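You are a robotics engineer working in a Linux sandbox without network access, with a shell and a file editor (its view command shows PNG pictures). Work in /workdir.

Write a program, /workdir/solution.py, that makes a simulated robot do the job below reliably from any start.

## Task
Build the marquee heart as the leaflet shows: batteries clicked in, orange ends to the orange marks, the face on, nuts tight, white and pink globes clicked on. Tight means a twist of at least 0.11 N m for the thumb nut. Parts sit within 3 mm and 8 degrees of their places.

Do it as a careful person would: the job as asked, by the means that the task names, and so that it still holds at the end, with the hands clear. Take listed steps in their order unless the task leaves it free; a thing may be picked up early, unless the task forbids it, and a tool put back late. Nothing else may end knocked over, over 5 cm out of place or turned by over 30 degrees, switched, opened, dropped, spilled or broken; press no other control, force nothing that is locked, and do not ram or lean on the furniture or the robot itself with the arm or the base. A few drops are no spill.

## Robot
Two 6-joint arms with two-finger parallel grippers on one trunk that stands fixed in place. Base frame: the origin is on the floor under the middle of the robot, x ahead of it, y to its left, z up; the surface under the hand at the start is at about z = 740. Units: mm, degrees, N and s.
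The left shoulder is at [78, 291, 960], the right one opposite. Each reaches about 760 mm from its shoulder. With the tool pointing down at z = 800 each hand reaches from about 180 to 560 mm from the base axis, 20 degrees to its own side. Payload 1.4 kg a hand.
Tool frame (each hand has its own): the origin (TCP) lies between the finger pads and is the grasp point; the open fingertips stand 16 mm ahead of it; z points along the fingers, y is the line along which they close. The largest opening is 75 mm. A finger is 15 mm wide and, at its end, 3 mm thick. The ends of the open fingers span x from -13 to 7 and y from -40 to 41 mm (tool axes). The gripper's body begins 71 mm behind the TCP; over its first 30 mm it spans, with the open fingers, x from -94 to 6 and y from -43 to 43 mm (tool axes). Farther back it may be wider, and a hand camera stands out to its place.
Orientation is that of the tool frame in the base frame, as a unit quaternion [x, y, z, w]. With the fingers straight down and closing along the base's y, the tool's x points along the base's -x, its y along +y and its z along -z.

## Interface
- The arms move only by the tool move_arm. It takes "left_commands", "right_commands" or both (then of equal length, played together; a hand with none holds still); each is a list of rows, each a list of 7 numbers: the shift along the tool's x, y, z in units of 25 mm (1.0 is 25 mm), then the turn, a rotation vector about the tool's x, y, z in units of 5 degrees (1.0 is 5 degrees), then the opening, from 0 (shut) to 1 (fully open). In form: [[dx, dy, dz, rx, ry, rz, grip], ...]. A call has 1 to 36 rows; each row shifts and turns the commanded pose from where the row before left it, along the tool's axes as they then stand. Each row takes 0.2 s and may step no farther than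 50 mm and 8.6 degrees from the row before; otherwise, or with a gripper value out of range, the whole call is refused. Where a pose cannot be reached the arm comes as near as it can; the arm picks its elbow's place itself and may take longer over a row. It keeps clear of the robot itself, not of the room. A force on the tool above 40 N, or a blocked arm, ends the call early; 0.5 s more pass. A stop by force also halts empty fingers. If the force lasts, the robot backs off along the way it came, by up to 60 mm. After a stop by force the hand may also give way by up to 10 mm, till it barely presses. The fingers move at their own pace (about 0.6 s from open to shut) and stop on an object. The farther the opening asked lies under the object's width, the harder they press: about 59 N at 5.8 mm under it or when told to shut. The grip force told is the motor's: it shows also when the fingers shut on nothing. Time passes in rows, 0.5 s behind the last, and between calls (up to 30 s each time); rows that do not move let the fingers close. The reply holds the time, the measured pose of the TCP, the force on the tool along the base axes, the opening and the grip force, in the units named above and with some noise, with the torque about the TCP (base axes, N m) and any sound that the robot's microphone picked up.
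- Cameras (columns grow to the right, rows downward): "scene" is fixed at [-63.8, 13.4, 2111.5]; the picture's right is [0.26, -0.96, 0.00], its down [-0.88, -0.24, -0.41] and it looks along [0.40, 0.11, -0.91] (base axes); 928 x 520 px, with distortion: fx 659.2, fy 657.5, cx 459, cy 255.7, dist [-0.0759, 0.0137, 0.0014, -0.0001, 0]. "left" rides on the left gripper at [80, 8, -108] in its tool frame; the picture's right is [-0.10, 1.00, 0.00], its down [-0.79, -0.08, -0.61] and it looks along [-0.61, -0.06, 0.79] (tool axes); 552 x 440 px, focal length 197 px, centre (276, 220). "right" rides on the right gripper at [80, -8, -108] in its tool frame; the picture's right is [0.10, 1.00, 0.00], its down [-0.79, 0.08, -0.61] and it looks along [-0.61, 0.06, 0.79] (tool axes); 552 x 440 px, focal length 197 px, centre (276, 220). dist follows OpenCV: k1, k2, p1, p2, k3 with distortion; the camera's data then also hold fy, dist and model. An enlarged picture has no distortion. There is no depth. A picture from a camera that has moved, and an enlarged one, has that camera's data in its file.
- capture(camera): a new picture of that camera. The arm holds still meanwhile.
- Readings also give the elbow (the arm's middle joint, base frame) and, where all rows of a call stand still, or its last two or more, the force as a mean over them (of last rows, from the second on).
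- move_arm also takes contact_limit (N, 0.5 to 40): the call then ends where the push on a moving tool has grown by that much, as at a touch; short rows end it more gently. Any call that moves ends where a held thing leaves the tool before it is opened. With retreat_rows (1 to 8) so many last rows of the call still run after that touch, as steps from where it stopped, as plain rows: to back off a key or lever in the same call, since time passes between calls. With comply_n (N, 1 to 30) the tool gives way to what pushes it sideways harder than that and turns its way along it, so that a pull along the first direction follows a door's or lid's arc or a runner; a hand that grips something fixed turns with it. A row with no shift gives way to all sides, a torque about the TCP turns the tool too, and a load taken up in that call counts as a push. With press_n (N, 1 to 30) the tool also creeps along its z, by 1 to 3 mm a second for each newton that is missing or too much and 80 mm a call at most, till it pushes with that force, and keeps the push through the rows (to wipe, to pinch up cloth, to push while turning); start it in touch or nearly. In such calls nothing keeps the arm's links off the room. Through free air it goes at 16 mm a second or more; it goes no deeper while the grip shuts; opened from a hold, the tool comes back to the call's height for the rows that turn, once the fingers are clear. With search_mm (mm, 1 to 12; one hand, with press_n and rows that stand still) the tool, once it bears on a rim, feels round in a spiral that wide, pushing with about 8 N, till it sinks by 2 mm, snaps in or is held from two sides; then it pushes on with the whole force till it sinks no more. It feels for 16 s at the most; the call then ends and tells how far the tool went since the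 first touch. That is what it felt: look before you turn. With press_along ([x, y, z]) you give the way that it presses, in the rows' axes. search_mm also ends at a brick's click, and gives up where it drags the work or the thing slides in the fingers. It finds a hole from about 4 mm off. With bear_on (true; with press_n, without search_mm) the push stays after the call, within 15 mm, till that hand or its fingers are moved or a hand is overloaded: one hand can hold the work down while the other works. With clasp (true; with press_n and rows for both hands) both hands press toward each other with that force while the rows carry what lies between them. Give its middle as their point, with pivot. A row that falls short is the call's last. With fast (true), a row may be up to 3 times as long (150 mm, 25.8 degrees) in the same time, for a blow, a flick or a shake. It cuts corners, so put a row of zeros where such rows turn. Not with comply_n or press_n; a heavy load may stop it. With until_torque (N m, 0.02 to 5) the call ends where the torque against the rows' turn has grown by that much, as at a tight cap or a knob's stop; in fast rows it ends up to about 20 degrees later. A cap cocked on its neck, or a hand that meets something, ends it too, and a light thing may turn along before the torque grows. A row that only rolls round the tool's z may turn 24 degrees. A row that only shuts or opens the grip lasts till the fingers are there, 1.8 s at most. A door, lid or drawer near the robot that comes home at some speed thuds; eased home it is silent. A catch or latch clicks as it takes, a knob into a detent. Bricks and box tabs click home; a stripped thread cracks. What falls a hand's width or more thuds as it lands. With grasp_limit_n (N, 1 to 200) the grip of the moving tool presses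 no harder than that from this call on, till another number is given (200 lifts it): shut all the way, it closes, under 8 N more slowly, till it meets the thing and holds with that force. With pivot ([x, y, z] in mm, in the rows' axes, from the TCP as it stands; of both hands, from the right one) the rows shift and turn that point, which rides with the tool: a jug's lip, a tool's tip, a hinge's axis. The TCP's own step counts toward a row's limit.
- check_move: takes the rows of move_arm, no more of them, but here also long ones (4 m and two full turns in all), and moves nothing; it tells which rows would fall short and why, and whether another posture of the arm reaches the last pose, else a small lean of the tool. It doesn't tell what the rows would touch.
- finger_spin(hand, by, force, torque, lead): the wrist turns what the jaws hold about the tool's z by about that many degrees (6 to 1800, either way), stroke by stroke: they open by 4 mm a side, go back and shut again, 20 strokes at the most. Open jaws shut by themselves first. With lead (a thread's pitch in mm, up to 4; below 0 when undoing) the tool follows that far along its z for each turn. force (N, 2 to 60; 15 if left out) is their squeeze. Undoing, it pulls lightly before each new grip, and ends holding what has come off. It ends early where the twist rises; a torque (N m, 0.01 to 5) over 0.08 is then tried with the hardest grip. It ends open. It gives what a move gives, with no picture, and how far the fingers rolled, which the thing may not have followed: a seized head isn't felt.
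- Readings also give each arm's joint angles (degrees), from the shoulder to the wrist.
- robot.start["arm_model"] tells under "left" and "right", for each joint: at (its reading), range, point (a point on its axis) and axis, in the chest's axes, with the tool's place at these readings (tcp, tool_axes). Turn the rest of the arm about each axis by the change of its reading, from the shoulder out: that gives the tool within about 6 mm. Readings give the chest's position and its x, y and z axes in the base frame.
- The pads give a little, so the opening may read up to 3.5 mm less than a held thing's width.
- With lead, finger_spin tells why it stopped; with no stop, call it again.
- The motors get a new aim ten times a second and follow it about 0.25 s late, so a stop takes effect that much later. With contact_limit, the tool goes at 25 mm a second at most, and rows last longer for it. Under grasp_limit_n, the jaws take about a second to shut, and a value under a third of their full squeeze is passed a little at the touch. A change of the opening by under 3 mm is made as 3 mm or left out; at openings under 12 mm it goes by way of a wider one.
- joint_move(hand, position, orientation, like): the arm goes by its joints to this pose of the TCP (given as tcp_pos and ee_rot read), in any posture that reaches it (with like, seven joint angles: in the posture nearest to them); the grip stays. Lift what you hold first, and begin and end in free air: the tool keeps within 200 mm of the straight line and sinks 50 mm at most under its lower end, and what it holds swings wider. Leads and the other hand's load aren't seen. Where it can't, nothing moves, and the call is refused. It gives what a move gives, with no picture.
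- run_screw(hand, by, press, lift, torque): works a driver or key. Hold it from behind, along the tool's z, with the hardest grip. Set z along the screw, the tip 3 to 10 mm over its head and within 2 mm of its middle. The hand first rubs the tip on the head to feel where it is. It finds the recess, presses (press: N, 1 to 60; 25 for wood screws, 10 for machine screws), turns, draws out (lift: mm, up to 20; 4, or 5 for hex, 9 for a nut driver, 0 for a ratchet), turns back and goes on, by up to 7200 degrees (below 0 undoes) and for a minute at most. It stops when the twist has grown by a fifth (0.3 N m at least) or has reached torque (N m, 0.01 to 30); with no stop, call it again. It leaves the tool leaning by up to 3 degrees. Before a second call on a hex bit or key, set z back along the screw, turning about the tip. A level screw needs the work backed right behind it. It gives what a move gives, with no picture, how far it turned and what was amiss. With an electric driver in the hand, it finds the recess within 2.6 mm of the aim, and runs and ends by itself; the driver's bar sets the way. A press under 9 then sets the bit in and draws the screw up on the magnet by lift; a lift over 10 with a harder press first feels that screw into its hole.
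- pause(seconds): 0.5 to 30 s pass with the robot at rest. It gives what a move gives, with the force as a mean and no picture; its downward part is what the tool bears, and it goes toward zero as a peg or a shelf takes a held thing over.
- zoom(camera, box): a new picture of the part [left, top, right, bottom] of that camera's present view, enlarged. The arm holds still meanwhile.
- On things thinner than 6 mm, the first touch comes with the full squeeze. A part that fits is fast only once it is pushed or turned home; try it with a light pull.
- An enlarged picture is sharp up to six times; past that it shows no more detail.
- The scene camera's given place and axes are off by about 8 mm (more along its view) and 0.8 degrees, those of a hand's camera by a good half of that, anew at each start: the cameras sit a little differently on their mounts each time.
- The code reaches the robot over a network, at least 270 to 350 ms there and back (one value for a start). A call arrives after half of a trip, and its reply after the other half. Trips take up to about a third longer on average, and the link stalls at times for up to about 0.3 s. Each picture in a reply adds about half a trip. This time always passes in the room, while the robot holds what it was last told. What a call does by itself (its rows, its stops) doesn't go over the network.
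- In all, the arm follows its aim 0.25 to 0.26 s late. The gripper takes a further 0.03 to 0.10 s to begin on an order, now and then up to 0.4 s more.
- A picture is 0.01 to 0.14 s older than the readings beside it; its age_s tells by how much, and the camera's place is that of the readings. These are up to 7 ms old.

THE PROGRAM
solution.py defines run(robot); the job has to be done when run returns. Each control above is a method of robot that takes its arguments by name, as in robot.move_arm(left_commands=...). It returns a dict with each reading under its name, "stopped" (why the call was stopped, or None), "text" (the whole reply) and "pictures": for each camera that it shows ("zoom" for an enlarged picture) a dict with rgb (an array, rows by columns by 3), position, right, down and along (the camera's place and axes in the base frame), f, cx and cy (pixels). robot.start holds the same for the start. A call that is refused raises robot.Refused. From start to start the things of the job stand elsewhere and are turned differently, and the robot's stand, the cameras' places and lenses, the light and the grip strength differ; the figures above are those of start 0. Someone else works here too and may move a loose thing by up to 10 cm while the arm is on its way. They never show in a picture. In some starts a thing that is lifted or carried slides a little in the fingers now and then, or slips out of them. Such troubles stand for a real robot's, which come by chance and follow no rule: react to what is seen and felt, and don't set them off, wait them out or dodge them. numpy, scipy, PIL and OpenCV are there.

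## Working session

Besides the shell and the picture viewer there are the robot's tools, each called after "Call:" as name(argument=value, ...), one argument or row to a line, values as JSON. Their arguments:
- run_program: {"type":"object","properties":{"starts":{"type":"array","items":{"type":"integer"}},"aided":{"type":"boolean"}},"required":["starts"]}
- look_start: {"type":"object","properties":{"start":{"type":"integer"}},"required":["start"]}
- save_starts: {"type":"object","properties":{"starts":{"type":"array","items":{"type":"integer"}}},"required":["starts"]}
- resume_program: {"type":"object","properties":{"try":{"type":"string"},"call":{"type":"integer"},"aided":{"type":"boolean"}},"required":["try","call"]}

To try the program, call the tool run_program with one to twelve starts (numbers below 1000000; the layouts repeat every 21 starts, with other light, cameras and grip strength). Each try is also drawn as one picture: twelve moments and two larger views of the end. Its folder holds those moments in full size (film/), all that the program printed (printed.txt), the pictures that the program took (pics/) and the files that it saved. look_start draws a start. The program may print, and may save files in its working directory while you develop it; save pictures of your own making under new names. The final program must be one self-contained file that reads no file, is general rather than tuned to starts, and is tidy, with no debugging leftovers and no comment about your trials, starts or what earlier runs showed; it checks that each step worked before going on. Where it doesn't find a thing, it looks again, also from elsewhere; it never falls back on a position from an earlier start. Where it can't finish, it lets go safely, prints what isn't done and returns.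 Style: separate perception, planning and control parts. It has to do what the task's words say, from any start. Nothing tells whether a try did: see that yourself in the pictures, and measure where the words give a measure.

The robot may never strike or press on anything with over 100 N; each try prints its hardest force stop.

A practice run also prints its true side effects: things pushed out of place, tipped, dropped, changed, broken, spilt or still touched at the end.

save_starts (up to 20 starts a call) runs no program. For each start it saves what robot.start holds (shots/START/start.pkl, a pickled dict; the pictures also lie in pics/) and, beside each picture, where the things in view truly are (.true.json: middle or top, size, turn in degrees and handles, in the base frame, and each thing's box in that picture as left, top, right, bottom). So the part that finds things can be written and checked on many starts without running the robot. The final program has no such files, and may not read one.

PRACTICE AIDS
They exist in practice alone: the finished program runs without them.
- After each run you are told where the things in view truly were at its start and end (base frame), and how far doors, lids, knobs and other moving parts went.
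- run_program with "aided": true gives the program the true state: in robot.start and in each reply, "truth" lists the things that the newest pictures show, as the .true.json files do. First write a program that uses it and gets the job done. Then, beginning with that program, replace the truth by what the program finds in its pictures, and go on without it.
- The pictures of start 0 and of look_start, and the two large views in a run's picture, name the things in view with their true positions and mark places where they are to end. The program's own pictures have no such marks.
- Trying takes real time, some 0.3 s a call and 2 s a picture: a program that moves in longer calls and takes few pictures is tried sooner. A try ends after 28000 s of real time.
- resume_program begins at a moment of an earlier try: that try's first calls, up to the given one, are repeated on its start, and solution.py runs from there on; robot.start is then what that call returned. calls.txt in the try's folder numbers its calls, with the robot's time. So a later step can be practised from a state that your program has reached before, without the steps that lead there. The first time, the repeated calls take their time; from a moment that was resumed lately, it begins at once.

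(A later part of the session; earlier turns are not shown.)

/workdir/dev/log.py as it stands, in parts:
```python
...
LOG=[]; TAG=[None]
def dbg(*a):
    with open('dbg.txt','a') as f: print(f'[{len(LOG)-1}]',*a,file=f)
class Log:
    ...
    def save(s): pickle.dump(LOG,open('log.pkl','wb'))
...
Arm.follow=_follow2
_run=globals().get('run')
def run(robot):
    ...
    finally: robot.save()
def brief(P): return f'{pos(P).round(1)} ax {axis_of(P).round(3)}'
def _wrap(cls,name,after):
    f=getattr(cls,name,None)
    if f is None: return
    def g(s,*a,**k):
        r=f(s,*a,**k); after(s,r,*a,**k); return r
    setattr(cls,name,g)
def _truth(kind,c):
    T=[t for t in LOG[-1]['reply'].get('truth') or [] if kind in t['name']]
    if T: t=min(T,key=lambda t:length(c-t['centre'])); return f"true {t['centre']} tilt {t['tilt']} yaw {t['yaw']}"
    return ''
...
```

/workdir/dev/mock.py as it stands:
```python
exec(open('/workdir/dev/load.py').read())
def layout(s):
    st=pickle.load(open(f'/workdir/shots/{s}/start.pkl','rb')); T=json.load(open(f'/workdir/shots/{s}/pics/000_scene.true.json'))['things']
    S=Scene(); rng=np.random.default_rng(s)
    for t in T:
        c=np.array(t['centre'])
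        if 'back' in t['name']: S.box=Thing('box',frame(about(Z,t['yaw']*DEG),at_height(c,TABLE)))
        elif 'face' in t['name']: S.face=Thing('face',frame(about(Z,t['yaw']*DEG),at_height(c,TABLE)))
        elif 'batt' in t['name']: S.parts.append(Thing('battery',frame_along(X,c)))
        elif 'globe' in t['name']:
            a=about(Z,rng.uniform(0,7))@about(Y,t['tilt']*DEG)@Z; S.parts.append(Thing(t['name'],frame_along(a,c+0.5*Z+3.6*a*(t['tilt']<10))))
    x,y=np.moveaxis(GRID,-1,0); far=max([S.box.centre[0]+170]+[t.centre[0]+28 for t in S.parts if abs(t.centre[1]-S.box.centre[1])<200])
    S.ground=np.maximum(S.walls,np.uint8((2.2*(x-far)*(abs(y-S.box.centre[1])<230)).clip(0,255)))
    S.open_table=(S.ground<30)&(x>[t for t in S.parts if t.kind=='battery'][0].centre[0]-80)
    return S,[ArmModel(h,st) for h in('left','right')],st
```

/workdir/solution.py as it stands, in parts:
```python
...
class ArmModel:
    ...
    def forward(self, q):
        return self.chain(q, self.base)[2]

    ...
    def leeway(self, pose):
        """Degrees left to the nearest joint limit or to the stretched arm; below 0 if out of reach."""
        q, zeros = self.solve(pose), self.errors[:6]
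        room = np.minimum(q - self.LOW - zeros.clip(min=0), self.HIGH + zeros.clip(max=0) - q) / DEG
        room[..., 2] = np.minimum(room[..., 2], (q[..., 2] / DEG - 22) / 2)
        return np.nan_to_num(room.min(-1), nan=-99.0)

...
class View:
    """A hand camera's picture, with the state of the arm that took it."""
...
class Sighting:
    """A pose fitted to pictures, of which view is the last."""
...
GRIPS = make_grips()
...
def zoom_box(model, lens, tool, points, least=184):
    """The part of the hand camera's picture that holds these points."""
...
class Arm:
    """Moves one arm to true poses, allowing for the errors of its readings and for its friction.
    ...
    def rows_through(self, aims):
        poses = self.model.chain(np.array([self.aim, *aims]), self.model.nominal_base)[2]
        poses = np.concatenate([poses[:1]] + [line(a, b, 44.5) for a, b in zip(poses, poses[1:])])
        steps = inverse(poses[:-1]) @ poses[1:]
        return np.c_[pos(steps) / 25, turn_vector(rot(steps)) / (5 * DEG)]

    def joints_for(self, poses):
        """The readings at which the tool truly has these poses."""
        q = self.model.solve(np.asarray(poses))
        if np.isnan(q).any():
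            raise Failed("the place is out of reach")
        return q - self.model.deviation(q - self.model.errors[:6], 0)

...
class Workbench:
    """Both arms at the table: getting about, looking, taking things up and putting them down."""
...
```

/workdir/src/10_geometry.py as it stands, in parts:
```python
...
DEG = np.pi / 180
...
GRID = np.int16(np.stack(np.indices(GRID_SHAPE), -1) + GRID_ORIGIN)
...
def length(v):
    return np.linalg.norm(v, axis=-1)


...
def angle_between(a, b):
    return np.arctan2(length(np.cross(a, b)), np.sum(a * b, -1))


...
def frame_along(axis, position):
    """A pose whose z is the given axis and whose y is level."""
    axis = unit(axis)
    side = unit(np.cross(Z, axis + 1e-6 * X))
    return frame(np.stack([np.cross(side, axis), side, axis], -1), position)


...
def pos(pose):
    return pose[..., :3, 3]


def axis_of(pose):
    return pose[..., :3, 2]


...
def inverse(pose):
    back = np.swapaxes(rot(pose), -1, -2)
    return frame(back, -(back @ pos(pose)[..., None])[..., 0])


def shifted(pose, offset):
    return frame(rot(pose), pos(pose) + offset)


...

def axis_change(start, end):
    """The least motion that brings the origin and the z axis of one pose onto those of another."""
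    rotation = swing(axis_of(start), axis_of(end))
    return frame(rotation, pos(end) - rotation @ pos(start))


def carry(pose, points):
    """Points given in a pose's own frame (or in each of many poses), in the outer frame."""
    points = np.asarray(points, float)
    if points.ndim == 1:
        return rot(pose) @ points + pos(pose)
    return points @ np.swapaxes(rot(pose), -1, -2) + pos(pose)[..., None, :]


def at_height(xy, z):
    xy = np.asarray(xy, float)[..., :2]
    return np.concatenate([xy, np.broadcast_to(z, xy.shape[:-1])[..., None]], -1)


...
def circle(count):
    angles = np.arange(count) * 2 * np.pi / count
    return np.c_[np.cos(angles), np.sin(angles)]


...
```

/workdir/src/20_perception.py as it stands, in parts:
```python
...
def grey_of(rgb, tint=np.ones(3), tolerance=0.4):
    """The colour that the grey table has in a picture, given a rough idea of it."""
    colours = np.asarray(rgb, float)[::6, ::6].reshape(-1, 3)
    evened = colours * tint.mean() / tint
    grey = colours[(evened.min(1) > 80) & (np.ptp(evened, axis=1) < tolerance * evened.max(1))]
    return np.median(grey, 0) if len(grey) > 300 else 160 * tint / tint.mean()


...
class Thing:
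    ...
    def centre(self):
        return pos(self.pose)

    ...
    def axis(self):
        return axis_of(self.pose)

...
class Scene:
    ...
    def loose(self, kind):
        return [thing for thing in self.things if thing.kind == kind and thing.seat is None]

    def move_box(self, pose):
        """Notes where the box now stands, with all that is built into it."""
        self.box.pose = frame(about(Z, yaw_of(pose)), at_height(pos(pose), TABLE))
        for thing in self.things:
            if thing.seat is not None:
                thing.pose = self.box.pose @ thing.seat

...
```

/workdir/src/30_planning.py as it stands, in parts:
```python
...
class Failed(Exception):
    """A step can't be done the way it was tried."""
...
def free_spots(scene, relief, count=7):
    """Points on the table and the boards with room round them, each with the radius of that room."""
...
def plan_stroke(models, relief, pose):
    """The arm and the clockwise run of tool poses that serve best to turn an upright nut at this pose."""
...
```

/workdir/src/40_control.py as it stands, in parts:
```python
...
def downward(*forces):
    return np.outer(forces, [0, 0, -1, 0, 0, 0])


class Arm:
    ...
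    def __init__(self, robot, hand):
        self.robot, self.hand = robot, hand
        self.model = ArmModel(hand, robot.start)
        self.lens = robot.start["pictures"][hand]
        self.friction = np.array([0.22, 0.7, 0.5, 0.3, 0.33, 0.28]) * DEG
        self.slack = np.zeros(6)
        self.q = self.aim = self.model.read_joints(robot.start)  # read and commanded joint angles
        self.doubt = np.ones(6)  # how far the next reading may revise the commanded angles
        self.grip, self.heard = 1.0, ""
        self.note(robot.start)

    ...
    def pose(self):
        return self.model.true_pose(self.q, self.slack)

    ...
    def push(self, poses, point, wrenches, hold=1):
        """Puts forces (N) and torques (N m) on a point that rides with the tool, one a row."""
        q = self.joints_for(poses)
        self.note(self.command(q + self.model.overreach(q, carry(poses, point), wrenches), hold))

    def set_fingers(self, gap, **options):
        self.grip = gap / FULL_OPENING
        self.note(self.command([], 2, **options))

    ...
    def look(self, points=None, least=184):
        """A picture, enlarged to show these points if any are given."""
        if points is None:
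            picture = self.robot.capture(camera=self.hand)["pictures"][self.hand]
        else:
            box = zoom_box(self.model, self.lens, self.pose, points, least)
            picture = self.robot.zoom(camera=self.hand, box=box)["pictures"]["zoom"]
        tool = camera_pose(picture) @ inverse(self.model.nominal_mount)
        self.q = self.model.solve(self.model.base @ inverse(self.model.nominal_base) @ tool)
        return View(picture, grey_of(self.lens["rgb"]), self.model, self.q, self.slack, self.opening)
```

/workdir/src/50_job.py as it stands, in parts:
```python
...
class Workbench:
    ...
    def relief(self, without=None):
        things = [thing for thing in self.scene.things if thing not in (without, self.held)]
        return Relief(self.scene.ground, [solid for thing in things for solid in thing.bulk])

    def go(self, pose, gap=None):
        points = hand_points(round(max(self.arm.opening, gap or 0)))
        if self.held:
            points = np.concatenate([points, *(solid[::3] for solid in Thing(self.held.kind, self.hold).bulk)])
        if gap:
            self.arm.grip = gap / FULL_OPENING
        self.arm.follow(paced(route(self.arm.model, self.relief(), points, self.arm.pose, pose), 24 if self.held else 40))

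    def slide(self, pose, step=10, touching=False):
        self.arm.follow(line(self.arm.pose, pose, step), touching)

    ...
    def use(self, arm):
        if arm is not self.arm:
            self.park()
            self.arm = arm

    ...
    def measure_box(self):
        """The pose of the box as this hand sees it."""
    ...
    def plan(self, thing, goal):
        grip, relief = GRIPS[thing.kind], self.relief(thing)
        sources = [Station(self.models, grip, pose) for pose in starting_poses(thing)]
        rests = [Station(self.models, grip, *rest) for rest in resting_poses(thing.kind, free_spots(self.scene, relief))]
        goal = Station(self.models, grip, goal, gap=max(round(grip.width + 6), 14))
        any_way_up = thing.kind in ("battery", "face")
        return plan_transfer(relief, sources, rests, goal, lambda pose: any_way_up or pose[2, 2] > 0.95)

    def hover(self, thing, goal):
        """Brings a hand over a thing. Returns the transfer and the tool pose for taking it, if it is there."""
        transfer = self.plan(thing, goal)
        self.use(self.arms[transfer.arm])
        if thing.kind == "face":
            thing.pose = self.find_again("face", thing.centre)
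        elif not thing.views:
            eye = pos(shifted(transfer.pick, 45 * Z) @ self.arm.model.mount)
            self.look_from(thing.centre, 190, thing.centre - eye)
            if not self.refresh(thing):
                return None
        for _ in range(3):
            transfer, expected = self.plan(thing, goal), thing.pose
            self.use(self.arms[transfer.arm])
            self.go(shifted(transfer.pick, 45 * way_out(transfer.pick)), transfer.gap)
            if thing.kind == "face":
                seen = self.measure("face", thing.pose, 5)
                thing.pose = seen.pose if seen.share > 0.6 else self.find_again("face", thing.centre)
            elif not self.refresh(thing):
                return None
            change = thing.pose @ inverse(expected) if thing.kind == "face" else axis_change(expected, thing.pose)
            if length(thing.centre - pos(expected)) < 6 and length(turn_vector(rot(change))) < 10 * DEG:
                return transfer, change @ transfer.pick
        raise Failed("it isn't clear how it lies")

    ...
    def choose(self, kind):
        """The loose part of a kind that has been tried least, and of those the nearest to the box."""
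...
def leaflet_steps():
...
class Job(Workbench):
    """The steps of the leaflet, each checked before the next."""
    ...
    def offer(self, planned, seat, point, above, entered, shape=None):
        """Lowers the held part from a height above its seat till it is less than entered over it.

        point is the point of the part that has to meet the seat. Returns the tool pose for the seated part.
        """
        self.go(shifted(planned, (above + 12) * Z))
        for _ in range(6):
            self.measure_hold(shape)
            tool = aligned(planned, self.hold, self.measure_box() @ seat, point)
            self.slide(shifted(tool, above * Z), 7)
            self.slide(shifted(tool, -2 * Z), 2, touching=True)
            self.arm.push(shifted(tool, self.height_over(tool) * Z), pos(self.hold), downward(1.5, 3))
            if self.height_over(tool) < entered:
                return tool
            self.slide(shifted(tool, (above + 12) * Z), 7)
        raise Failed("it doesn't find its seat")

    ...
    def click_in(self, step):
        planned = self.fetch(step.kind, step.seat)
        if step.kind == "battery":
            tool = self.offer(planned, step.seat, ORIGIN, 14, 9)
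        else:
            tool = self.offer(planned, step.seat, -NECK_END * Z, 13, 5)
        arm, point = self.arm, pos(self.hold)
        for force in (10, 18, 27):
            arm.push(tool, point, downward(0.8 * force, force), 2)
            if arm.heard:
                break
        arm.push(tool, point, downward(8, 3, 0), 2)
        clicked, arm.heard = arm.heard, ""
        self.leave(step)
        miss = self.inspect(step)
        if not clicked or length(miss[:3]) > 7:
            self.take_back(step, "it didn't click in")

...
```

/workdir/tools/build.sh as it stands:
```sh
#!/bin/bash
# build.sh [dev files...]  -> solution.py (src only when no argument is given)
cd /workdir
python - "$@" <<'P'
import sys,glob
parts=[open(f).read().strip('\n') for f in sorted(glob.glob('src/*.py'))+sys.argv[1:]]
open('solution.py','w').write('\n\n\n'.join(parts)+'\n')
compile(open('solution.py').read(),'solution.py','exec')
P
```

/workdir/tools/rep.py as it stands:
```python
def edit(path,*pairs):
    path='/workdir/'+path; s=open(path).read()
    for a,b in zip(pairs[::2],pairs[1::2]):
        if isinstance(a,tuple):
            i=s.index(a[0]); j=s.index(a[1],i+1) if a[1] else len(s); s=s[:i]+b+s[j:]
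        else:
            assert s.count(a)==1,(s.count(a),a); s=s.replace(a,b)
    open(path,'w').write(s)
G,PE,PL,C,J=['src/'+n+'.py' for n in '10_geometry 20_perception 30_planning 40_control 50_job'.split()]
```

```bash
cd /workdir; python3 - <<'E'
import sys; sys.path.insert(0,'tools')
from rep import *
edit(G,('def axis_change','def carry('),'')
edit(J,('            change = thing.pose @','        raise Failed("it isn\'t clear'),'''            if length(thing.centre - pos(expected)) < 6 and angle_between(thing.axis, axis_of(expected)) < 9 * DEG:
                if thing.kind == "face":
                    return transfer, thing.pose @ inverse(expected) @ transfer.pick
                return transfer, shifted(transfer.pick, thing.centre - pos(expected))
''','''        self.go(shifted(planned, (above + 12) * Z))
''','''        self.go(shifted(planned, (above + 12) * Z))
        self.arm.heard = ""
''','clicked, arm.heard = arm.heard, ""','clicked = arm.heard')
edit(C,'''        self.lens = robot.start["pictures"][hand]
''','''        picture = robot.start["pictures"][hand]
        self.lens, self.tint = {key: picture[key] for key in ("f", "cx", "cy")}, grey_of(picture["rgb"])
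''','grey_of(self.lens["rgb"])','self.tint')
s=open('dev/log.py').read()
s=s[:s.index("_run=globals()")]+'''import io,zlib,base64
class _P(pickle.Pickler):
    def persistent_id(s,o):
        if isinstance(o,type) and globals().get(o.__name__) is o and o.__module__==Log.__module__: return o.__name__
        if isinstance(o,Log): return '@robot'
        if isinstance(o,list) and o and isinstance(o[0],View): return '@list'
def thaw(b,robot=None):
    class U(pickle.Unpickler):
        def persistent_load(s,k): return robot if k=='@robot' else [] if k=='@list' else globals()[k]
    return U(io.BytesIO(zlib.decompress(b))).load()
_do=Job.do
def _do2(s,step):
    if step.done: return
    f=io.BytesIO(); _P(f).dump(s); open(f'state_{CALL0+len(LOG)-1}.bin','wb').write(zlib.compress(f.getvalue()))
    dbg('=====',step.name,'call',CALL0+len(LOG)-1,'t',s.arm.reply['time']); _do(s,step)
Job.do=_do2
CALL0=0; STATE=None
_print=print
def print(*a): _print(*a); dbg('PRINT',*a)
_run=run
def run(robot):
    robot=Log(robot)
    if STATE:
        Job.__init__=lambda s,r:s.__dict__.update(thaw(base64.b64decode(STATE),r).__dict__); Job.prepare=lambda s:None
    try: globals().get('main',_run)(robot)
    except Exception as e: dbg(traceback.format_exc()); print("CRASH",repr(e))
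    finally: robot.save()
'''+s[s.index("def brief"):]+'''
_wrap(Workbench,'plan',lambda s,r,t,*a:dbg('plan',t.kind,'LR'[r.arm],f'{r.cost:.1f} pick',brief(r.pick),'place',brief(r.place),'last' if r.last else f'rest az {r.target[2,2]:.0f}'))
_wrap(Workbench,'get_ready',lambda s,r:dbg('stock',r,[(t.kind[0],*t.centre.round().astype(int).tolist(),round(float(t.axis[2]),1),round(float(t.quality),2)) for t in s.scene.parts]))
_wrap(Workbench,'search',lambda s,r,k,*a:dbg('SEARCH',k,a,[t.centre.round().tolist() for t in s.scene.loose(k)]))
_wrap(Job,'inspect',lambda s,r,st,*a:dbg('inspect',(r/[1,1,1,DEG,DEG,DEG]).round(1),_truth(st.kind,st.part.centre)))
_wrap(Job,'height_over',lambda s,r,*a:dbg('height',round(r,1)))
_init=Failed.__init__
def _init2(s,*a): _init(s,*a); dbg('FAILED',*a,'<',' '.join(f.name for f in traceback.extract_stack()[-2:-12:-1] if f.name!='g'))
Failed.__init__=_init2
'''
open('dev/log.py','w').write(s)
E
cat > tools/resume.sh <<'E'
#!/bin/bash
# resume.sh RUN CALL [dev files]: dev build that goes on from runs/RUN/state_CALL.bin
cd /workdir; python3 -c "
import base64
print('CALL0=$2; STATE=%r'%base64.b64encode(open('runs/$1/state_$2.bin','rb').read()).decode())" > /tmp/state.py
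shift 2; tools/build.sh dev/log.py /tmp/state.py "$@"
E
chmod +x tools/resume.sh
cat > dev/t_plan.py <<'E'
exec(open('/workdir/dev/mock.py').read())
for s in map(int,sys.argv[1:]):
    S,M,st=layout(s); B=Job.__new__(Job); B.scene=S; B.models=M; B.held=None; S.front=int(GRID[S.open_table][:,0].min()); out=[]; t0=time.time(); n=0
    for k,a in enumerate((Z,at_height(circle(7)[s%7],0),-Z)): S.parts.append(Thing('nut',frame_along(a,free_spots(S,B.relief())[k][0]+10*Z)))
    for step in leaflet_steps():
        if step.kind=='battery': step.seat=frame_along(X,pos(step.seat))
        if not S.loose(step.kind): continue
        t=B.choose(step.kind); txt=step.kind[0]+':'
        try:
            for i in range(6):
                p=B.plan(t,S.box.pose@step.seat); n+=1; txt+='LR'[p.arm]; t.pose=p.target
                if i==0: c=p.cost
                if p.last: break
            txt+=f'{c:.0f}'
            if step.kind=='nut': a,T=plan_stroke(M,B.relief(t),t.pose); txt+=f'({"LR"[a]}{len(T)},{np.degrees(np.arccos(-T[0,2,2].clip(-1,1))):.0f})'
        except Failed as e: txt+=f'!!{t.centre.round()}'
        t.seat=step.seat; S.move_box(S.box.pose); out.append(txt)
    print(s,' '.join(out),f'{(time.time()-t0)/n:.1f}s',flush=True)
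E
export OMP_NUM_THREADS=1; (python3 dev/t_plan.py $(seq 0 2 20) > /tmp/a.txt 2>&1 &  python3 dev/t_plan.py $(seq 1 2 20) > /tmp/b.txt 2>&1; wait); cat /tmp/a.txt /tmp/b.txt
```

```text
0 b:L3 b:L4 f:L4 n:RLL11(L16,23) n:RL8(L20,8) n:RL4(L20,8) w:LLL8 w:LLL8 w:LL5 w:LL4 w:!![ 742. -119.  752.] w:RL6 p:RRL8 p:RRL7 p:RL5 p:RRL7 p:RRL8 p:RRL8 0.9s
2 b:L3 b:L4 f:L3 n:RLL9(L20,8) n:LL5(L20,0) n:R3(L20,0) w:RL6 w:LLL7 w:LLL7 w:LL4 w:RRL7 w:RL5 p:RRL7 p:RRL8 p:RRL8 p:RL5 p:RL5 p:RL5 0.9s
4 b:L3 b:L4 f:L3 n:LLL10(L20,7) n:RL5(L20,0) n:R3(L20,0) w:LLL7 w:LLL7 w:RRL8 w:RRL7 w:RL5 w:RL7 p:LL4 p:LL4 p:RL5 p:RRL7 p:RL6 p:RRL7 0.9s
6 b:L2 b:L3 f:L3 n:RLL9(L20,0) n:RL6(L20,0) n:RL4(L20,0) w:RL6 w:LL5 w:RL4 w:RRL8 w:RRL7 w:RL4 p:LL4 p:RRL7 p:RL5 p:RRL7 p:RRL7 p:RL5 0.7s
8 b:L2 b:L3 f:L3 n:LLL10(R20,0) n:RRR9(R20,7) n:R2(L20,8) w:RRR7 w:RRR8 w:RRR8 w:RRR8 w:RL5 w:RR4 p:LL6 p:RR5 p:RR5 p:RL5 p:RRL9 p:RR6 0.7s
10 b:L2 b:L3 f:L3 n:RLL11(R20,8) n:RR5(R20,8) n:R3(L20,15) w:LLL7 w:RRR13 w:RRR7 w:RRR8 w:RL5 w:RL6 p:RRR7 p:RRR9 p:RRR8 p:RRL8 p:RLL10 p:RR6 0.8s
12 b:L2 b:L3 f:L5 n:RLL9(L20,7) n:RL5(L20,15) n:RL4(L20,15) w:RRL9 w:RL5 w:RLL11 w:RRL8 w:RL5 w:RRL7 p:RRL8 p:RRL9 p:RL6 p:RRL9 p:LL5 p:RL6 0.8s
14 b:L2 b:L3 f:L3 n:LLL10(L20,0) n:RL7(L20,7) n:R4(L20,0) w:RL5 w:LLL9 w:RR5 w:RL4 w:RL4 w:RRL9 p:RRL8 p:RRR7 p:RRL8 p:LL5 p:RL6 p:RRL7 0.8s
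16 b:L2 b:LL8 f:L3 n:RRL10(L20,0) n:LL5(L20,0) n:R3(L20,0) w:RRL8 w:LLL8 w:RL5 w:RRL9 w:RL5 w:RRL7 p:RRL7 p:RRR7 p:RRL7 p:RRL7 p:RL5 p:RL5 1.0s
18 b:L2 b:L3 f:L3 n:LLL10(L20,0) n:RL5(L20,7) n:R4(L20,0) w:RRL8 w:LLL7 w:LL4 w:RRL8 w:RRL8 w:RL5 p:LLL9 p:RR5 p:RL5 p:RL5 p:RL6 p:RL6 0.8s
20 b:L2 b:L4 f:L3 n:RLL9(L20,0) n:RL6(L20,0) n:RL4(L20,0) w:LLL7 w:LLL7 w:LL4 w:RRL7 w:RL4 w:RL5 p:LL4 p:LLL8 p:RL5 p:RL6 p:RL5 p:RL5 0.8s
1 b:L2 b:L3 f:L3 n:RLL9(L20,0) n:RL6(L20,0) n:R2(L20,0) w:RR5 w:RL6 w:!![ 676. -139.  752.] w:RLL7 w:RRL7 w:RR5 p:LLL8 p:RLL7 p:RL5 p:RLL8 p:RRR8 p:RRR7 0.9s
3 b:L2 b:L3 f:L3 n:RLL9(L20,0) n:RL5(L20,8) n:RL4(L20,8) w:RRL7 w:LL4 w:RL5 w:RL6 w:RL4 w:RRL8 p:LRL9 p:LL6 p:RL4 p:!![706.  39. 752.] p:RL5 p:RRL9 0.6s
5 b:L2 b:L3 f:L3 n:LLL10(L20,0) n:RR5(R20,8) n:R2(L20,0) w:LLL8 w:LL5 w:RRR7 w:RRL7 w:RL4 w:RRL7 p:LL5 p:RRR9 p:LL5 p:!![ 662. -195.  752.] p:RRL8 p:RR5 0.7s
7 b:L2 b:L3 f:L3 n:LLL10(L20,0) n:RL7(L20,7) n:R4(L20,0) w:RR6 w:LL5 w:LLL10 w:RRL7 w:RL4 w:RRL8 p:RRL8 p:LL5 p:RL6 p:RRL8 p:RL5 p:RRL7 0.7s
9 b:L2 b:L3 f:L3 n:RLL10(L20,0) n:RL5(L20,7) n:R4(L20,0) w:LLL8 w:RL5 w:RL6 w:RL5 w:RRL7 w:RL5 p:RRL7 p:LL5 p:RL5 p:RRL7 p:RL6 p:RRL7 0.7s
11 b:L2 b:L3 f:L3 n:LLL10(L20,0) n:RR5(R20,8) n:R2(L20,0) w:LLL8 w:RRR7 w:LLR8 w:RR4 w:RRL9 w:RL5 p:RRR8 p:RR5 p:RRR8 p:RR5 p:RR6 p:RRR8 0.7s
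13 b:L2 b:L3 f:L3 n:RLL10(L20,0) n:RL6(L20,0) n:RL4(L20,0) w:LLL8 w:LLL8 w:LLL9 w:RRL7 w:RRL9 w:RL5 p:LLL8 p:RRL7 p:RL4 p:RRL7 p:RL5 p:RL4 0.8s
15 b:L2 b:L4 f:L3 n:RLL9(L20,0) n:RL7(L20,0) n:R3(L20,0) w:LL4 w:RR5 w:RRR7 w:RRL8 w:RL4 w:RRL7 p:RR5 p:LLL8 p:RRL8 p:RL5 p:RRL8 p:LL6 0.8s
17 b:L3 b:L4 f:L3 n:RLL10(L20,23) n:RL5(L20,7) n:R3(L20,7) w:L2 w:RL5 w:RRL10 w:RLL10 w:RL6 w:RL5 p:LLL8 p:LL5 p:RL5 p:RRL7 p:RL5 p:RL5 0.8s
19 b:L2 b:L2 f:L4 n:RLL9(L20,0) n:RL5(L20,7) n:RL4(L20,0) w:LL4 w:RRL7 w:RRL10 w:RRL10 w:RL4 w:RL5 p:LLL9 p:RL6 p:RL5 p:RRL7 p:RL6 p:RRL7 0.8s
```

```bash
cd /workdir
cat > dev/e10.py <<'E'
_tighten=Job.tighten
def _t2(s,step,height):
    try: _tighten(s,step,height)
    except Failed as e: dbg('tighten failed',e); s.arm.set_fingers(31); s.slide(shifted(s.arm.pose,40*Z))
    if step.name!='nut 3': return
    c=step.part.centre; n,planned=plan_stroke(s.models,s.relief(step.part),step.part.pose); s.use(s.arms[n]); A=s.arm; pt=carry(inverse(planned[0]),c); planned=planned[6:13]
    s.go(shifted(planned[0],30*Z),31)
    try:
      for g in (8,16,24,35,200):
        st=shifted(planned,pos(s.measure_box()@step.seat)-c); s.slide(st[0],7); dbg('GRIP',g); A.set_fingers(0,grasp_limit_n=g)
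        A.push(st[0],pt,downward(4,8)); A.push(st[:3],pt,downward(8,8,8),0); A.push(st[3:],pt,downward(8,8,8,8),0); A.push(st[-1],pt,downward(8),4); A.push(st[-1],pt,downward(3,0)); A.set_fingers(31)
    except Failed as e: A.set_fingers(31)
    s.slide(shifted(A.pose,40*Z))
Job.tighten=_t2
_ls=leaflet_steps
def leaflet_steps(): S=_ls(); return S[:9]+S[12:14]
E
tools/build.sh dev/log.py dev/e10.py
```

```text
(no output)
```

Call:
run_program(
  starts=[2,8],
  aided=true,
)

```text
start 2: the program crashed; ended at 168 s after 79 calls; force stops 0; side effects: none; picture: runs/017_start2/film.png
truly, at the start (base frame, mm): heart back box middle [471.0, 162.0, 758.0], turned 88.0 degrees; red heart face middle [445.0, 503.0, 749.0], turned -81.0 degrees; white globe middle [329.0, -126.0, 755.0], turned -130.0 degrees; pink globe middle [339.0, -334.0, 752.0], turned 85.0 degrees; white globe middle [294.0, 107.0, 752.0], turned -135.0 degrees; pink globe middle [430.0, -21.0, 760.0], turned -161.0 degrees; white globe middle [245.0, 224.0, 752.0], turned -153.0 degrees; pink globe middle [259.0, -298.0, 752.0], turned 140.0 degrees; white globe middle [411.0, -260.0, 752.0], turned 45.0 degrees; pink globe middle [554.0, -19.0, 752.0], turned -71.0 degrees; white globe middle [228.0, 136.0, 752.0], turned -180.0 degrees; pink globe middle [550.0, -177.0, 752.0], turned -67.0 degrees; white globe middle [270.0, -133.0, 760.0], turned -104.0 degrees; pink globe middle [573.0, -107.0, 752.0], turned 71.0 degrees; battery middle [286.0, 19.0, 755.0], turned 0.0 degrees; battery middle [286.0, -25.0, 755.0], turned 0.0 degrees
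truly, at the end (base frame, mm): heart back box middle [471.0, 162.0, 758.0], turned 88.0 degrees; red heart face middle [445.0, 503.0, 749.0], turned -81.0 degrees; white globe middle [329.0, -126.0, 755.0], turned -130.0 degrees; pink globe middle [339.0, -334.0, 752.0], turned 85.0 degrees; white globe middle [294.0, 107.0, 752.0], turned -135.0 degrees; pink globe middle [430.0, -21.0, 760.0], turned -161.0 degrees; white globe middle [245.0, 224.0, 752.0], turned -153.0 degrees; pink globe middle [259.0, -298.0, 752.0], turned 140.0 degrees; white globe middle [411.0, -260.0, 752.0], turned 45.0 degrees; pink globe middle [554.0, -19.0, 752.0], turned -71.0 degrees; white globe middle [228.0, 136.0, 752.0], turned -180.0 degrees; pink globe middle [550.0, -177.0, 752.0], turned -67.0 degrees; white globe middle [270.0, -133.0, 760.0], turned -104.0 degrees; pink globe middle [573.0, -107.0, 752.0], turned 71.0 degrees; battery middle [286.0, 19.0, 755.0], turned 0.0 degrees; battery middle [286.0, -25.0, 755.0], turned 0.0 degrees
Traceback (most recent call last):
  File "solution.py", line 1927, in run
    try: globals().get('main',_run)(robot)
         ~~~~~~~~~~~~~~~~~~~~~~~~~~^^^^^^^
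  File "solution.py", line 1866, in run
    job.prepare()
    ~~~~~~~~~~~^^
  File "solution.py", line 1724, in prepare
    for step, direction in zip(self.steps, self.get_ready()):
                                           ~~~~~~~~~~~~~~^^
  File "solution.py", line 1935, in g
    r=f(s,*a,**k); after(s,r,*a,**k); return r
                   ~~~~~^^^^^^^^^^^^
  File "solution.py", line 1949, in <lambda>
    _wrap(Workbench,'get_ready',lambda s,r:dbg('stock',r,[(t.kind[0],*t.centre.round().astype(int).tolist(),round(float(t.axis[2]),1),round(float(t.quality),2)) for t in s.scene.parts]))
                                           ~~~^^^^^^^^^^^^^^^^^^^^^^^^^^^^^^^^^^^^^^^^^^^^^^^^^^^^^^^^^^^^^^^^^^^^^^^^^^^^^^^^^^^^^^^^^^^^^^^^^^^^^^^^^^^^^^^^^^^^^^^^^^^^^^^^^^^^^^^^^^^
  File "solution.py", line 1878, in dbg
    with open('dbg.txt','a') as f: print(f'[{len(LOG)-1}]',*a,file=f)
                                   ~~~~~^^^^^^^^^^^^^^^^^^^^^^^^^^^^^
TypeError: print() got an unexpected keyword argument 'file'

During handling of the above exception, another exception occurred:

Traceback (most recent call last):
  File "solution.py", line 1928, in run
    except Exception as e: dbg(traceback.format_exc()); print("CRASH",repr(e))
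                           ~~~^^^^^^^^^^^^^^^^^^^^^^^^
  File "solution.py", line 1878, in dbg
    with open('dbg.txt','a') as f: print(f'[{len(LOG)-1}]',*a,file=f)
                                   ~~~~~^^^^^^^^^^^^^^^^^^^^^^^^^^^^^
TypeError: print() got an unexpected keyword argument 'file'

start 8: the program crashed; ended at 163 s after 78 calls; force stops 0; side effects: none; picture: runs/017_start8/film.png
truly, at the start (base frame, mm): heart back box middle [415.0, -10.0, 758.0], turned -90.0 degrees; red heart face middle [424.0, 329.0, 749.0], turned -132.0 degrees; white globe middle [271.0, -106.0, 752.0], turned 151.0 degrees; pink globe middle [315.0, -238.0, 760.0], turned 176.0 degrees; white globe middle [513.0, -401.0, 752.0], turned -113.0 degrees; pink globe middle [310.0, -313.0, 760.0], turned 20.0 degrees; white globe middle [605.0, -168.0, 752.0], turned 100.0 degrees; pink globe middle [379.0, -455.0, 752.0], turned -57.0 degrees; white globe middle [370.0, -329.0, 760.0], turned -153.0 degrees; pink globe middle [494.0, -204.0, 760.0], turned -156.0 degrees; white globe middle [595.0, -105.0, 752.0], turned -176.0 degrees; pink globe middle [636.0, -251.0, 752.0], turned 121.0 degrees; white globe middle [576.0, -247.0, 752.0], turned 78.0 degrees; pink globe middle [608.0, -42.0, 752.0], turned 126.0 degrees; battery middle [336.0, -131.0, 755.0], turned 0.0 degrees; battery middle [336.0, -175.0, 755.0], turned 0.0 degrees
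truly, at the end (base frame, mm): heart back box middle [415.0, -10.0, 758.0], turned -90.0 degrees; red heart face middle [424.0, 329.0, 749.0], turned -132.0 degrees; white globe middle [271.0, -106.0, 752.0], turned 151.0 degrees; pink globe middle [315.0, -238.0, 760.0], turned 176.0 degrees; white globe middle [513.0, -401.0, 752.0], turned -113.0 degrees; pink globe middle [310.0, -313.0, 760.0], turned 20.0 degrees; white globe middle [605.0, -168.0, 752.0], turned 100.0 degrees; pink globe middle [379.0, -455.0, 752.0], turned -57.0 degrees; white globe middle [370.0, -329.0, 760.0], turned -153.0 degrees; pink globe middle [494.0, -204.0, 760.0], turned -156.0 degrees; white globe middle [595.0, -105.0, 752.0], turned -176.0 degrees; pink globe middle [636.0, -251.0, 752.0], turned 121.0 degrees; white globe middle [576.0, -247.0, 752.0], turned 78.0 degrees; pink globe middle [608.0, -42.0, 752.0], turned 126.0 degrees; battery middle [336.0, -131.0, 755.0], turned 0.0 degrees; battery middle [336.0, -175.0, 755.0], turned 0.0 degrees
Traceback (most recent call last):
  File "solution.py", line 1927, in run
    try: globals().get('main',_run)(robot)
         ~~~~~~~~~~~~~~~~~~~~~~~~~~^^^^^^^
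  File "solution.py", line 1866, in run
    job.prepare()
    ~~~~~~~~~~~^^
  File "solution.py", line 1724, in prepare
    for step, direction in zip(self.steps, self.get_ready()):
                                           ~~~~~~~~~~~~~~^^
  File "solution.py", line 1935, in g
    r=f(s,*a,**k); after(s,r,*a,**k); return r
                   ~~~~~^^^^^^^^^^^^
  File "solution.py", line 1949, in <lambda>
    _wrap(Workbench,'get_ready',lambda s,r:dbg('stock',r,[(t.kind[0],*t.centre.round().astype(int).tolist(),round(float(t.axis[2]),1),round(float(t.quality),2)) for t in s.scene.parts]))
                                           ~~~^^^^^^^^^^^^^^^^^^^^^^^^^^^^^^^^^^^^^^^^^^^^^^^^^^^^^^^^^^^^^^^^^^^^^^^^^^^^^^^^^^^^^^^^^^^^^^^^^^^^^^^^^^^^^^^^^^^^^^^^^^^^^^^^^^^^^^^^^^^
  File "solution.py", line 1878, in dbg
    with open('dbg.txt','a') as f: print(f'[{len(LOG)-1}]',*a,file=f)
                                   ~~~~~^^^^^^^^^^^^^^^^^^^^^^^^^^^^^
TypeError: print() got an unexpected keyword argument 'file'

During handling of the above exception, another exception occurred:

Traceback (most recent call last):
  File "solution.py", line 1928, in run
    except Exception as e: dbg(traceback.format_exc()); print("CRASH",repr(e))
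                           ~~~^^^^^^^^^^^^^^^^^^^^^^^^
  File "solution.py", line 1878, in dbg
    with open('dbg.txt','a') as f: print(f'[{len(LOG)-1}]',*a,file=f)
                                   ~~~~~^^^^^^^^^^^^^^^^^^^^^^^^^^^^^
TypeError: print() got an unexpected keyword argument 'file'
```

```bash
cd /workdir; python3 - <<'E'
import sys; sys.path.insert(0,'tools')
from rep import *
edit('dev/log.py',"as f: print(f'[","as f: _print(f'[")
E
cat > dev/dry.py <<'E'
# dry run of the built solution.py with perception and physics stubbed out: dry.py START...
import sys,os,pickle,json,time
exec(compile(open('/workdir/solution.py').read(),'solution.py','exec')); os.makedirs('/tmp/dry',exist_ok=True); os.chdir('/tmp/dry'); os.system('rm -f /tmp/dry/*')
exec(open('/workdir/dev/mock.py').read().split('\n',1)[1])
N=[0,0]; JOB=[None]
def command(s,aims,hold,**o):
    rows=s.rows_through(aims); N[0]+=1; N[1]+=len(rows)+hold+4
    assert (length(rows[:,:3])<=2).all() and (length(rows[:,3:])<=1.72).all()
    if len(aims) and s.model.leeway(s.model.forward(np.array(aims))).min()<-1.5: sys.stdout.write(' LIMIT%.0f'%s.model.leeway(s.model.forward(np.array(aims))).min())
    s.aim=[s.aim,*aims][-1]; s.heard+='snap'; return {'time':0,s.hand+'_grasp_force':0}
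def note(s,r):
    s.reply=r; h=JOB[0] and JOB[0].held; s.opening=max(s.grip*75,GRIPS[h.kind if h else 'nut'].width if s.grip==0 else 0); s.force=np.zeros(3); s.torque=np.array([0,0,.3*(N[0]%11==0)])
def follow(s,poses,touching=False):
    q=s.joints_for(poses); s.note(s.command(q,1)); s.q=q[-1]; s.slack=np.zeros(6)
Arm.command,Arm.note,Arm.follow=command,note,follow
def look(s,points=None,least=184):
    if points is not None: zoom_box(s.model,s.lens,s.pose,points,least)
    N[0]+=1; return View(s.robot.start['pictures'][s.hand],s.tint,s.model,s.q,s.slack,s.opening)
Arm.look=look
def fit(views,shape,guess,*a,**k): return Sighting(views[-1],None,guess,None,100,1.)
def spots(*a): return []
def identify(views,kind,spot,*a,**k): return Thing(kind,min(JOB[0].scene.parts,key=lambda t:length(t.centre-spot)).pose,1.)
def locate_heart(views,kind,*a): return JOB[0].scene.face if kind=='face' else JOB[0].scene.box
def get_ready(B):
    JOB[0]=B; B.scene=S; S.front=int(GRID[S.open_table][:,0].min())
    for k,a in enumerate((Z,at_height(circle(7)[s%7],0),Z)): S.parts.append(Thing('nut',frame_along(a,free_spots(S,B.relief())[k+1][0]+10*Z)))
    return [X,X]
Workbench.get_ready=get_ready
class R: Refused=KeyError
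for s in map(int,sys.argv[1:]):
    S,_,R.start=layout(s); JOB[0]=None; N[:]=0,0; t0=time.time(); sys.stdout.write(f'{s}: '); run(R); sys.stdout.write(f'   calls {N[0]} sim {N[1]*.2:.0f}s cpu {time.time()-t0:.0f}s\n')
E
tools/build.sh dev/log.py dev/e10.py; OMP_NUM_THREADS=1 python3 dev/dry.py 2; grep -A30 Traceback /tmp/dry/dbg.txt | tail -12; grep FAILED /tmp/dry/dbg.txt | head
```

```text
2: The heart is built.
   calls 587 sim 1097s cpu 54s
```

Call:
run_program(
  starts=[2,8],
  aided=true,
)

```text
start 2: the program ran to its end; ended at 2285 s after 1041 calls; force stops 0; side effects: none; picture: runs/018_start2/film.png
truly, at the start (base frame, mm): heart back box middle [471.0, 162.0, 758.0], turned 88.0 degrees; red heart face middle [445.0, 503.0, 749.0], turned -81.0 degrees; white globe middle [329.0, -126.0, 755.0], turned -130.0 degrees; pink globe middle [339.0, -334.0, 752.0], turned 85.0 degrees; white globe middle [294.0, 107.0, 752.0], turned -135.0 degrees; pink globe middle [430.0, -21.0, 760.0], turned -161.0 degrees; white globe middle [245.0, 224.0, 752.0], turned -153.0 degrees; pink globe middle [259.0, -298.0, 752.0], turned 140.0 degrees; white globe middle [411.0, -260.0, 752.0], turned 45.0 degrees; pink globe middle [554.0, -19.0, 752.0], turned -71.0 degrees; white globe middle [228.0, 136.0, 752.0], turned -180.0 degrees; pink globe middle [550.0, -177.0, 752.0], turned -67.0 degrees; white globe middle [270.0, -133.0, 760.0], turned -104.0 degrees; pink globe middle [573.0, -107.0, 752.0], turned 71.0 degrees; battery middle [286.0, 19.0, 755.0], turned 0.0 degrees; battery middle [286.0, -25.0, 755.0], turned 0.0 degrees
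truly, at the end (base frame, mm): heart back box middle [464.0, 177.0, 758.0], turned 89.0 degrees; red heart face middle [465.0, 177.0, 775.0], turned 89.0 degrees; white globe middle [472.0, 238.0, 786.0], turned 56.0 degrees; pink globe middle [339.0, -334.0, 752.0], turned 85.0 degrees; white globe middle [340.0, 326.0, 756.0], turned 105.0 degrees; pink globe middle [504.0, 207.0, 786.0], turned -9.0 degrees; white globe middle [394.0, 379.0, 756.0], turned 124.0 degrees; pink globe middle [259.0, -298.0, 752.0], turned 140.0 degrees; white globe middle [411.0, -260.0, 752.0], turned 45.0 degrees; pink globe middle [438.0, 266.0, 786.0], turned 54.0 degrees; white globe middle [537.0, 176.0, 786.0], turned 86.0 degrees; pink globe middle [550.0, -177.0, 752.0], turned -67.0 degrees; white globe middle [397.0, 257.0, 786.0], turned -96.0 degrees; pink globe middle [573.0, -107.0, 752.0], turned 71.0 degrees; thumb nut middle [495.0, 177.0, 777.0], turned 101.0 degrees; thumb nut middle [430.0, 230.0, 777.0], turned -21.0 degrees
battery 1: it doesn't find its seat
white globe 1: it isn't clear how it lies
white globe 1: it isn't clear how it lies
The heart is built.

start 8: the program ran to its end; ended at 1409 s after 662 calls; force stops 0; side effects: none; picture: runs/018_start8/film.png
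truly, at the start (base frame, mm): heart back box middle [415.0, -10.0, 758.0], turned -90.0 degrees; red heart face middle [424.0, 329.0, 749.0], turned -132.0 degrees; white globe middle [271.0, -106.0, 752.0], turned 151.0 degrees; pink globe middle [315.0, -238.0, 760.0], turned 176.0 degrees; white globe middle [513.0, -401.0, 752.0], turned -113.0 degrees; pink globe middle [310.0, -313.0, 760.0], turned 20.0 degrees; white globe middle [605.0, -168.0, 752.0], turned 100.0 degrees; pink globe middle [379.0, -455.0, 752.0], turned -57.0 degrees; white globe middle [370.0, -329.0, 760.0], turned -153.0 degrees; pink globe middle [494.0, -204.0, 760.0], turned -156.0 degrees; white globe middle [595.0, -105.0, 752.0], turned -176.0 degrees; pink globe middle [636.0, -251.0, 752.0], turned 121.0 degrees; white globe middle [576.0, -247.0, 752.0], turned 78.0 degrees; pink globe middle [608.0, -42.0, 752.0], turned 126.0 degrees; battery middle [336.0, -131.0, 755.0], turned 0.0 degrees; battery middle [336.0, -175.0, 755.0], turned 0.0 degrees
truly, at the end (base frame, mm): heart back box middle [417.0, -8.0, 758.0], turned -91.0 degrees; red heart face middle [417.0, -8.0, 775.0], turned -91.0 degrees; white globe middle [271.0, -106.0, 752.0], turned 151.0 degrees; pink globe middle [315.0, -235.0, 760.0], turned 90.0 degrees; white globe middle [513.0, -401.0, 752.0], turned -113.0 degrees; pink globe middle [312.0, -315.0, 760.0], turned -67.0 degrees; white globe middle [605.0, -168.0, 752.0], turned 100.0 degrees; pink globe middle [379.0, -455.0, 752.0], turned -57.0 degrees; white globe middle [371.0, -331.0, 760.0], turned -66.0 degrees; pink globe middle [494.0, -204.0, 760.0], turned -156.0 degrees; white globe middle [595.0, -105.0, 752.0], turned -176.0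 degrees; pink globe middle [636.0, -251.0, 752.0], turned 121.0 degrees; white globe middle [576.0, -247.0, 752.0], turned 78.0 degrees; pink globe middle [608.0, -42.0, 752.0], turned 126.0 degrees; thumb nut middle [303.0, -402.0, 747.0], turned -179.0 degrees; thumb nut middle [386.0, -7.0, 777.0], turned -176.0 degrees
nut 1: it doesn't find its seat
nut 1: it doesn't find its seat
nut 1: no hand can get at it
nut 1: it doesn't find its seat
nut 2: no hand can get at it
nut 2: the place is out of reach
nut 2: no hand can get at it
nut 3: no hand can get at it
nut 3: no hand can get at it
nut 3: no hand can get at it
nut 3: no hand can get at it
nut 3: no hand can get at it
nut 3: no hand can get at it
Giving up: nut 3 didn't work in 6 attempts
Not done: nut 3, white globe 1, white globe 2, white globe 3, pink globe 1, pink globe 2
```

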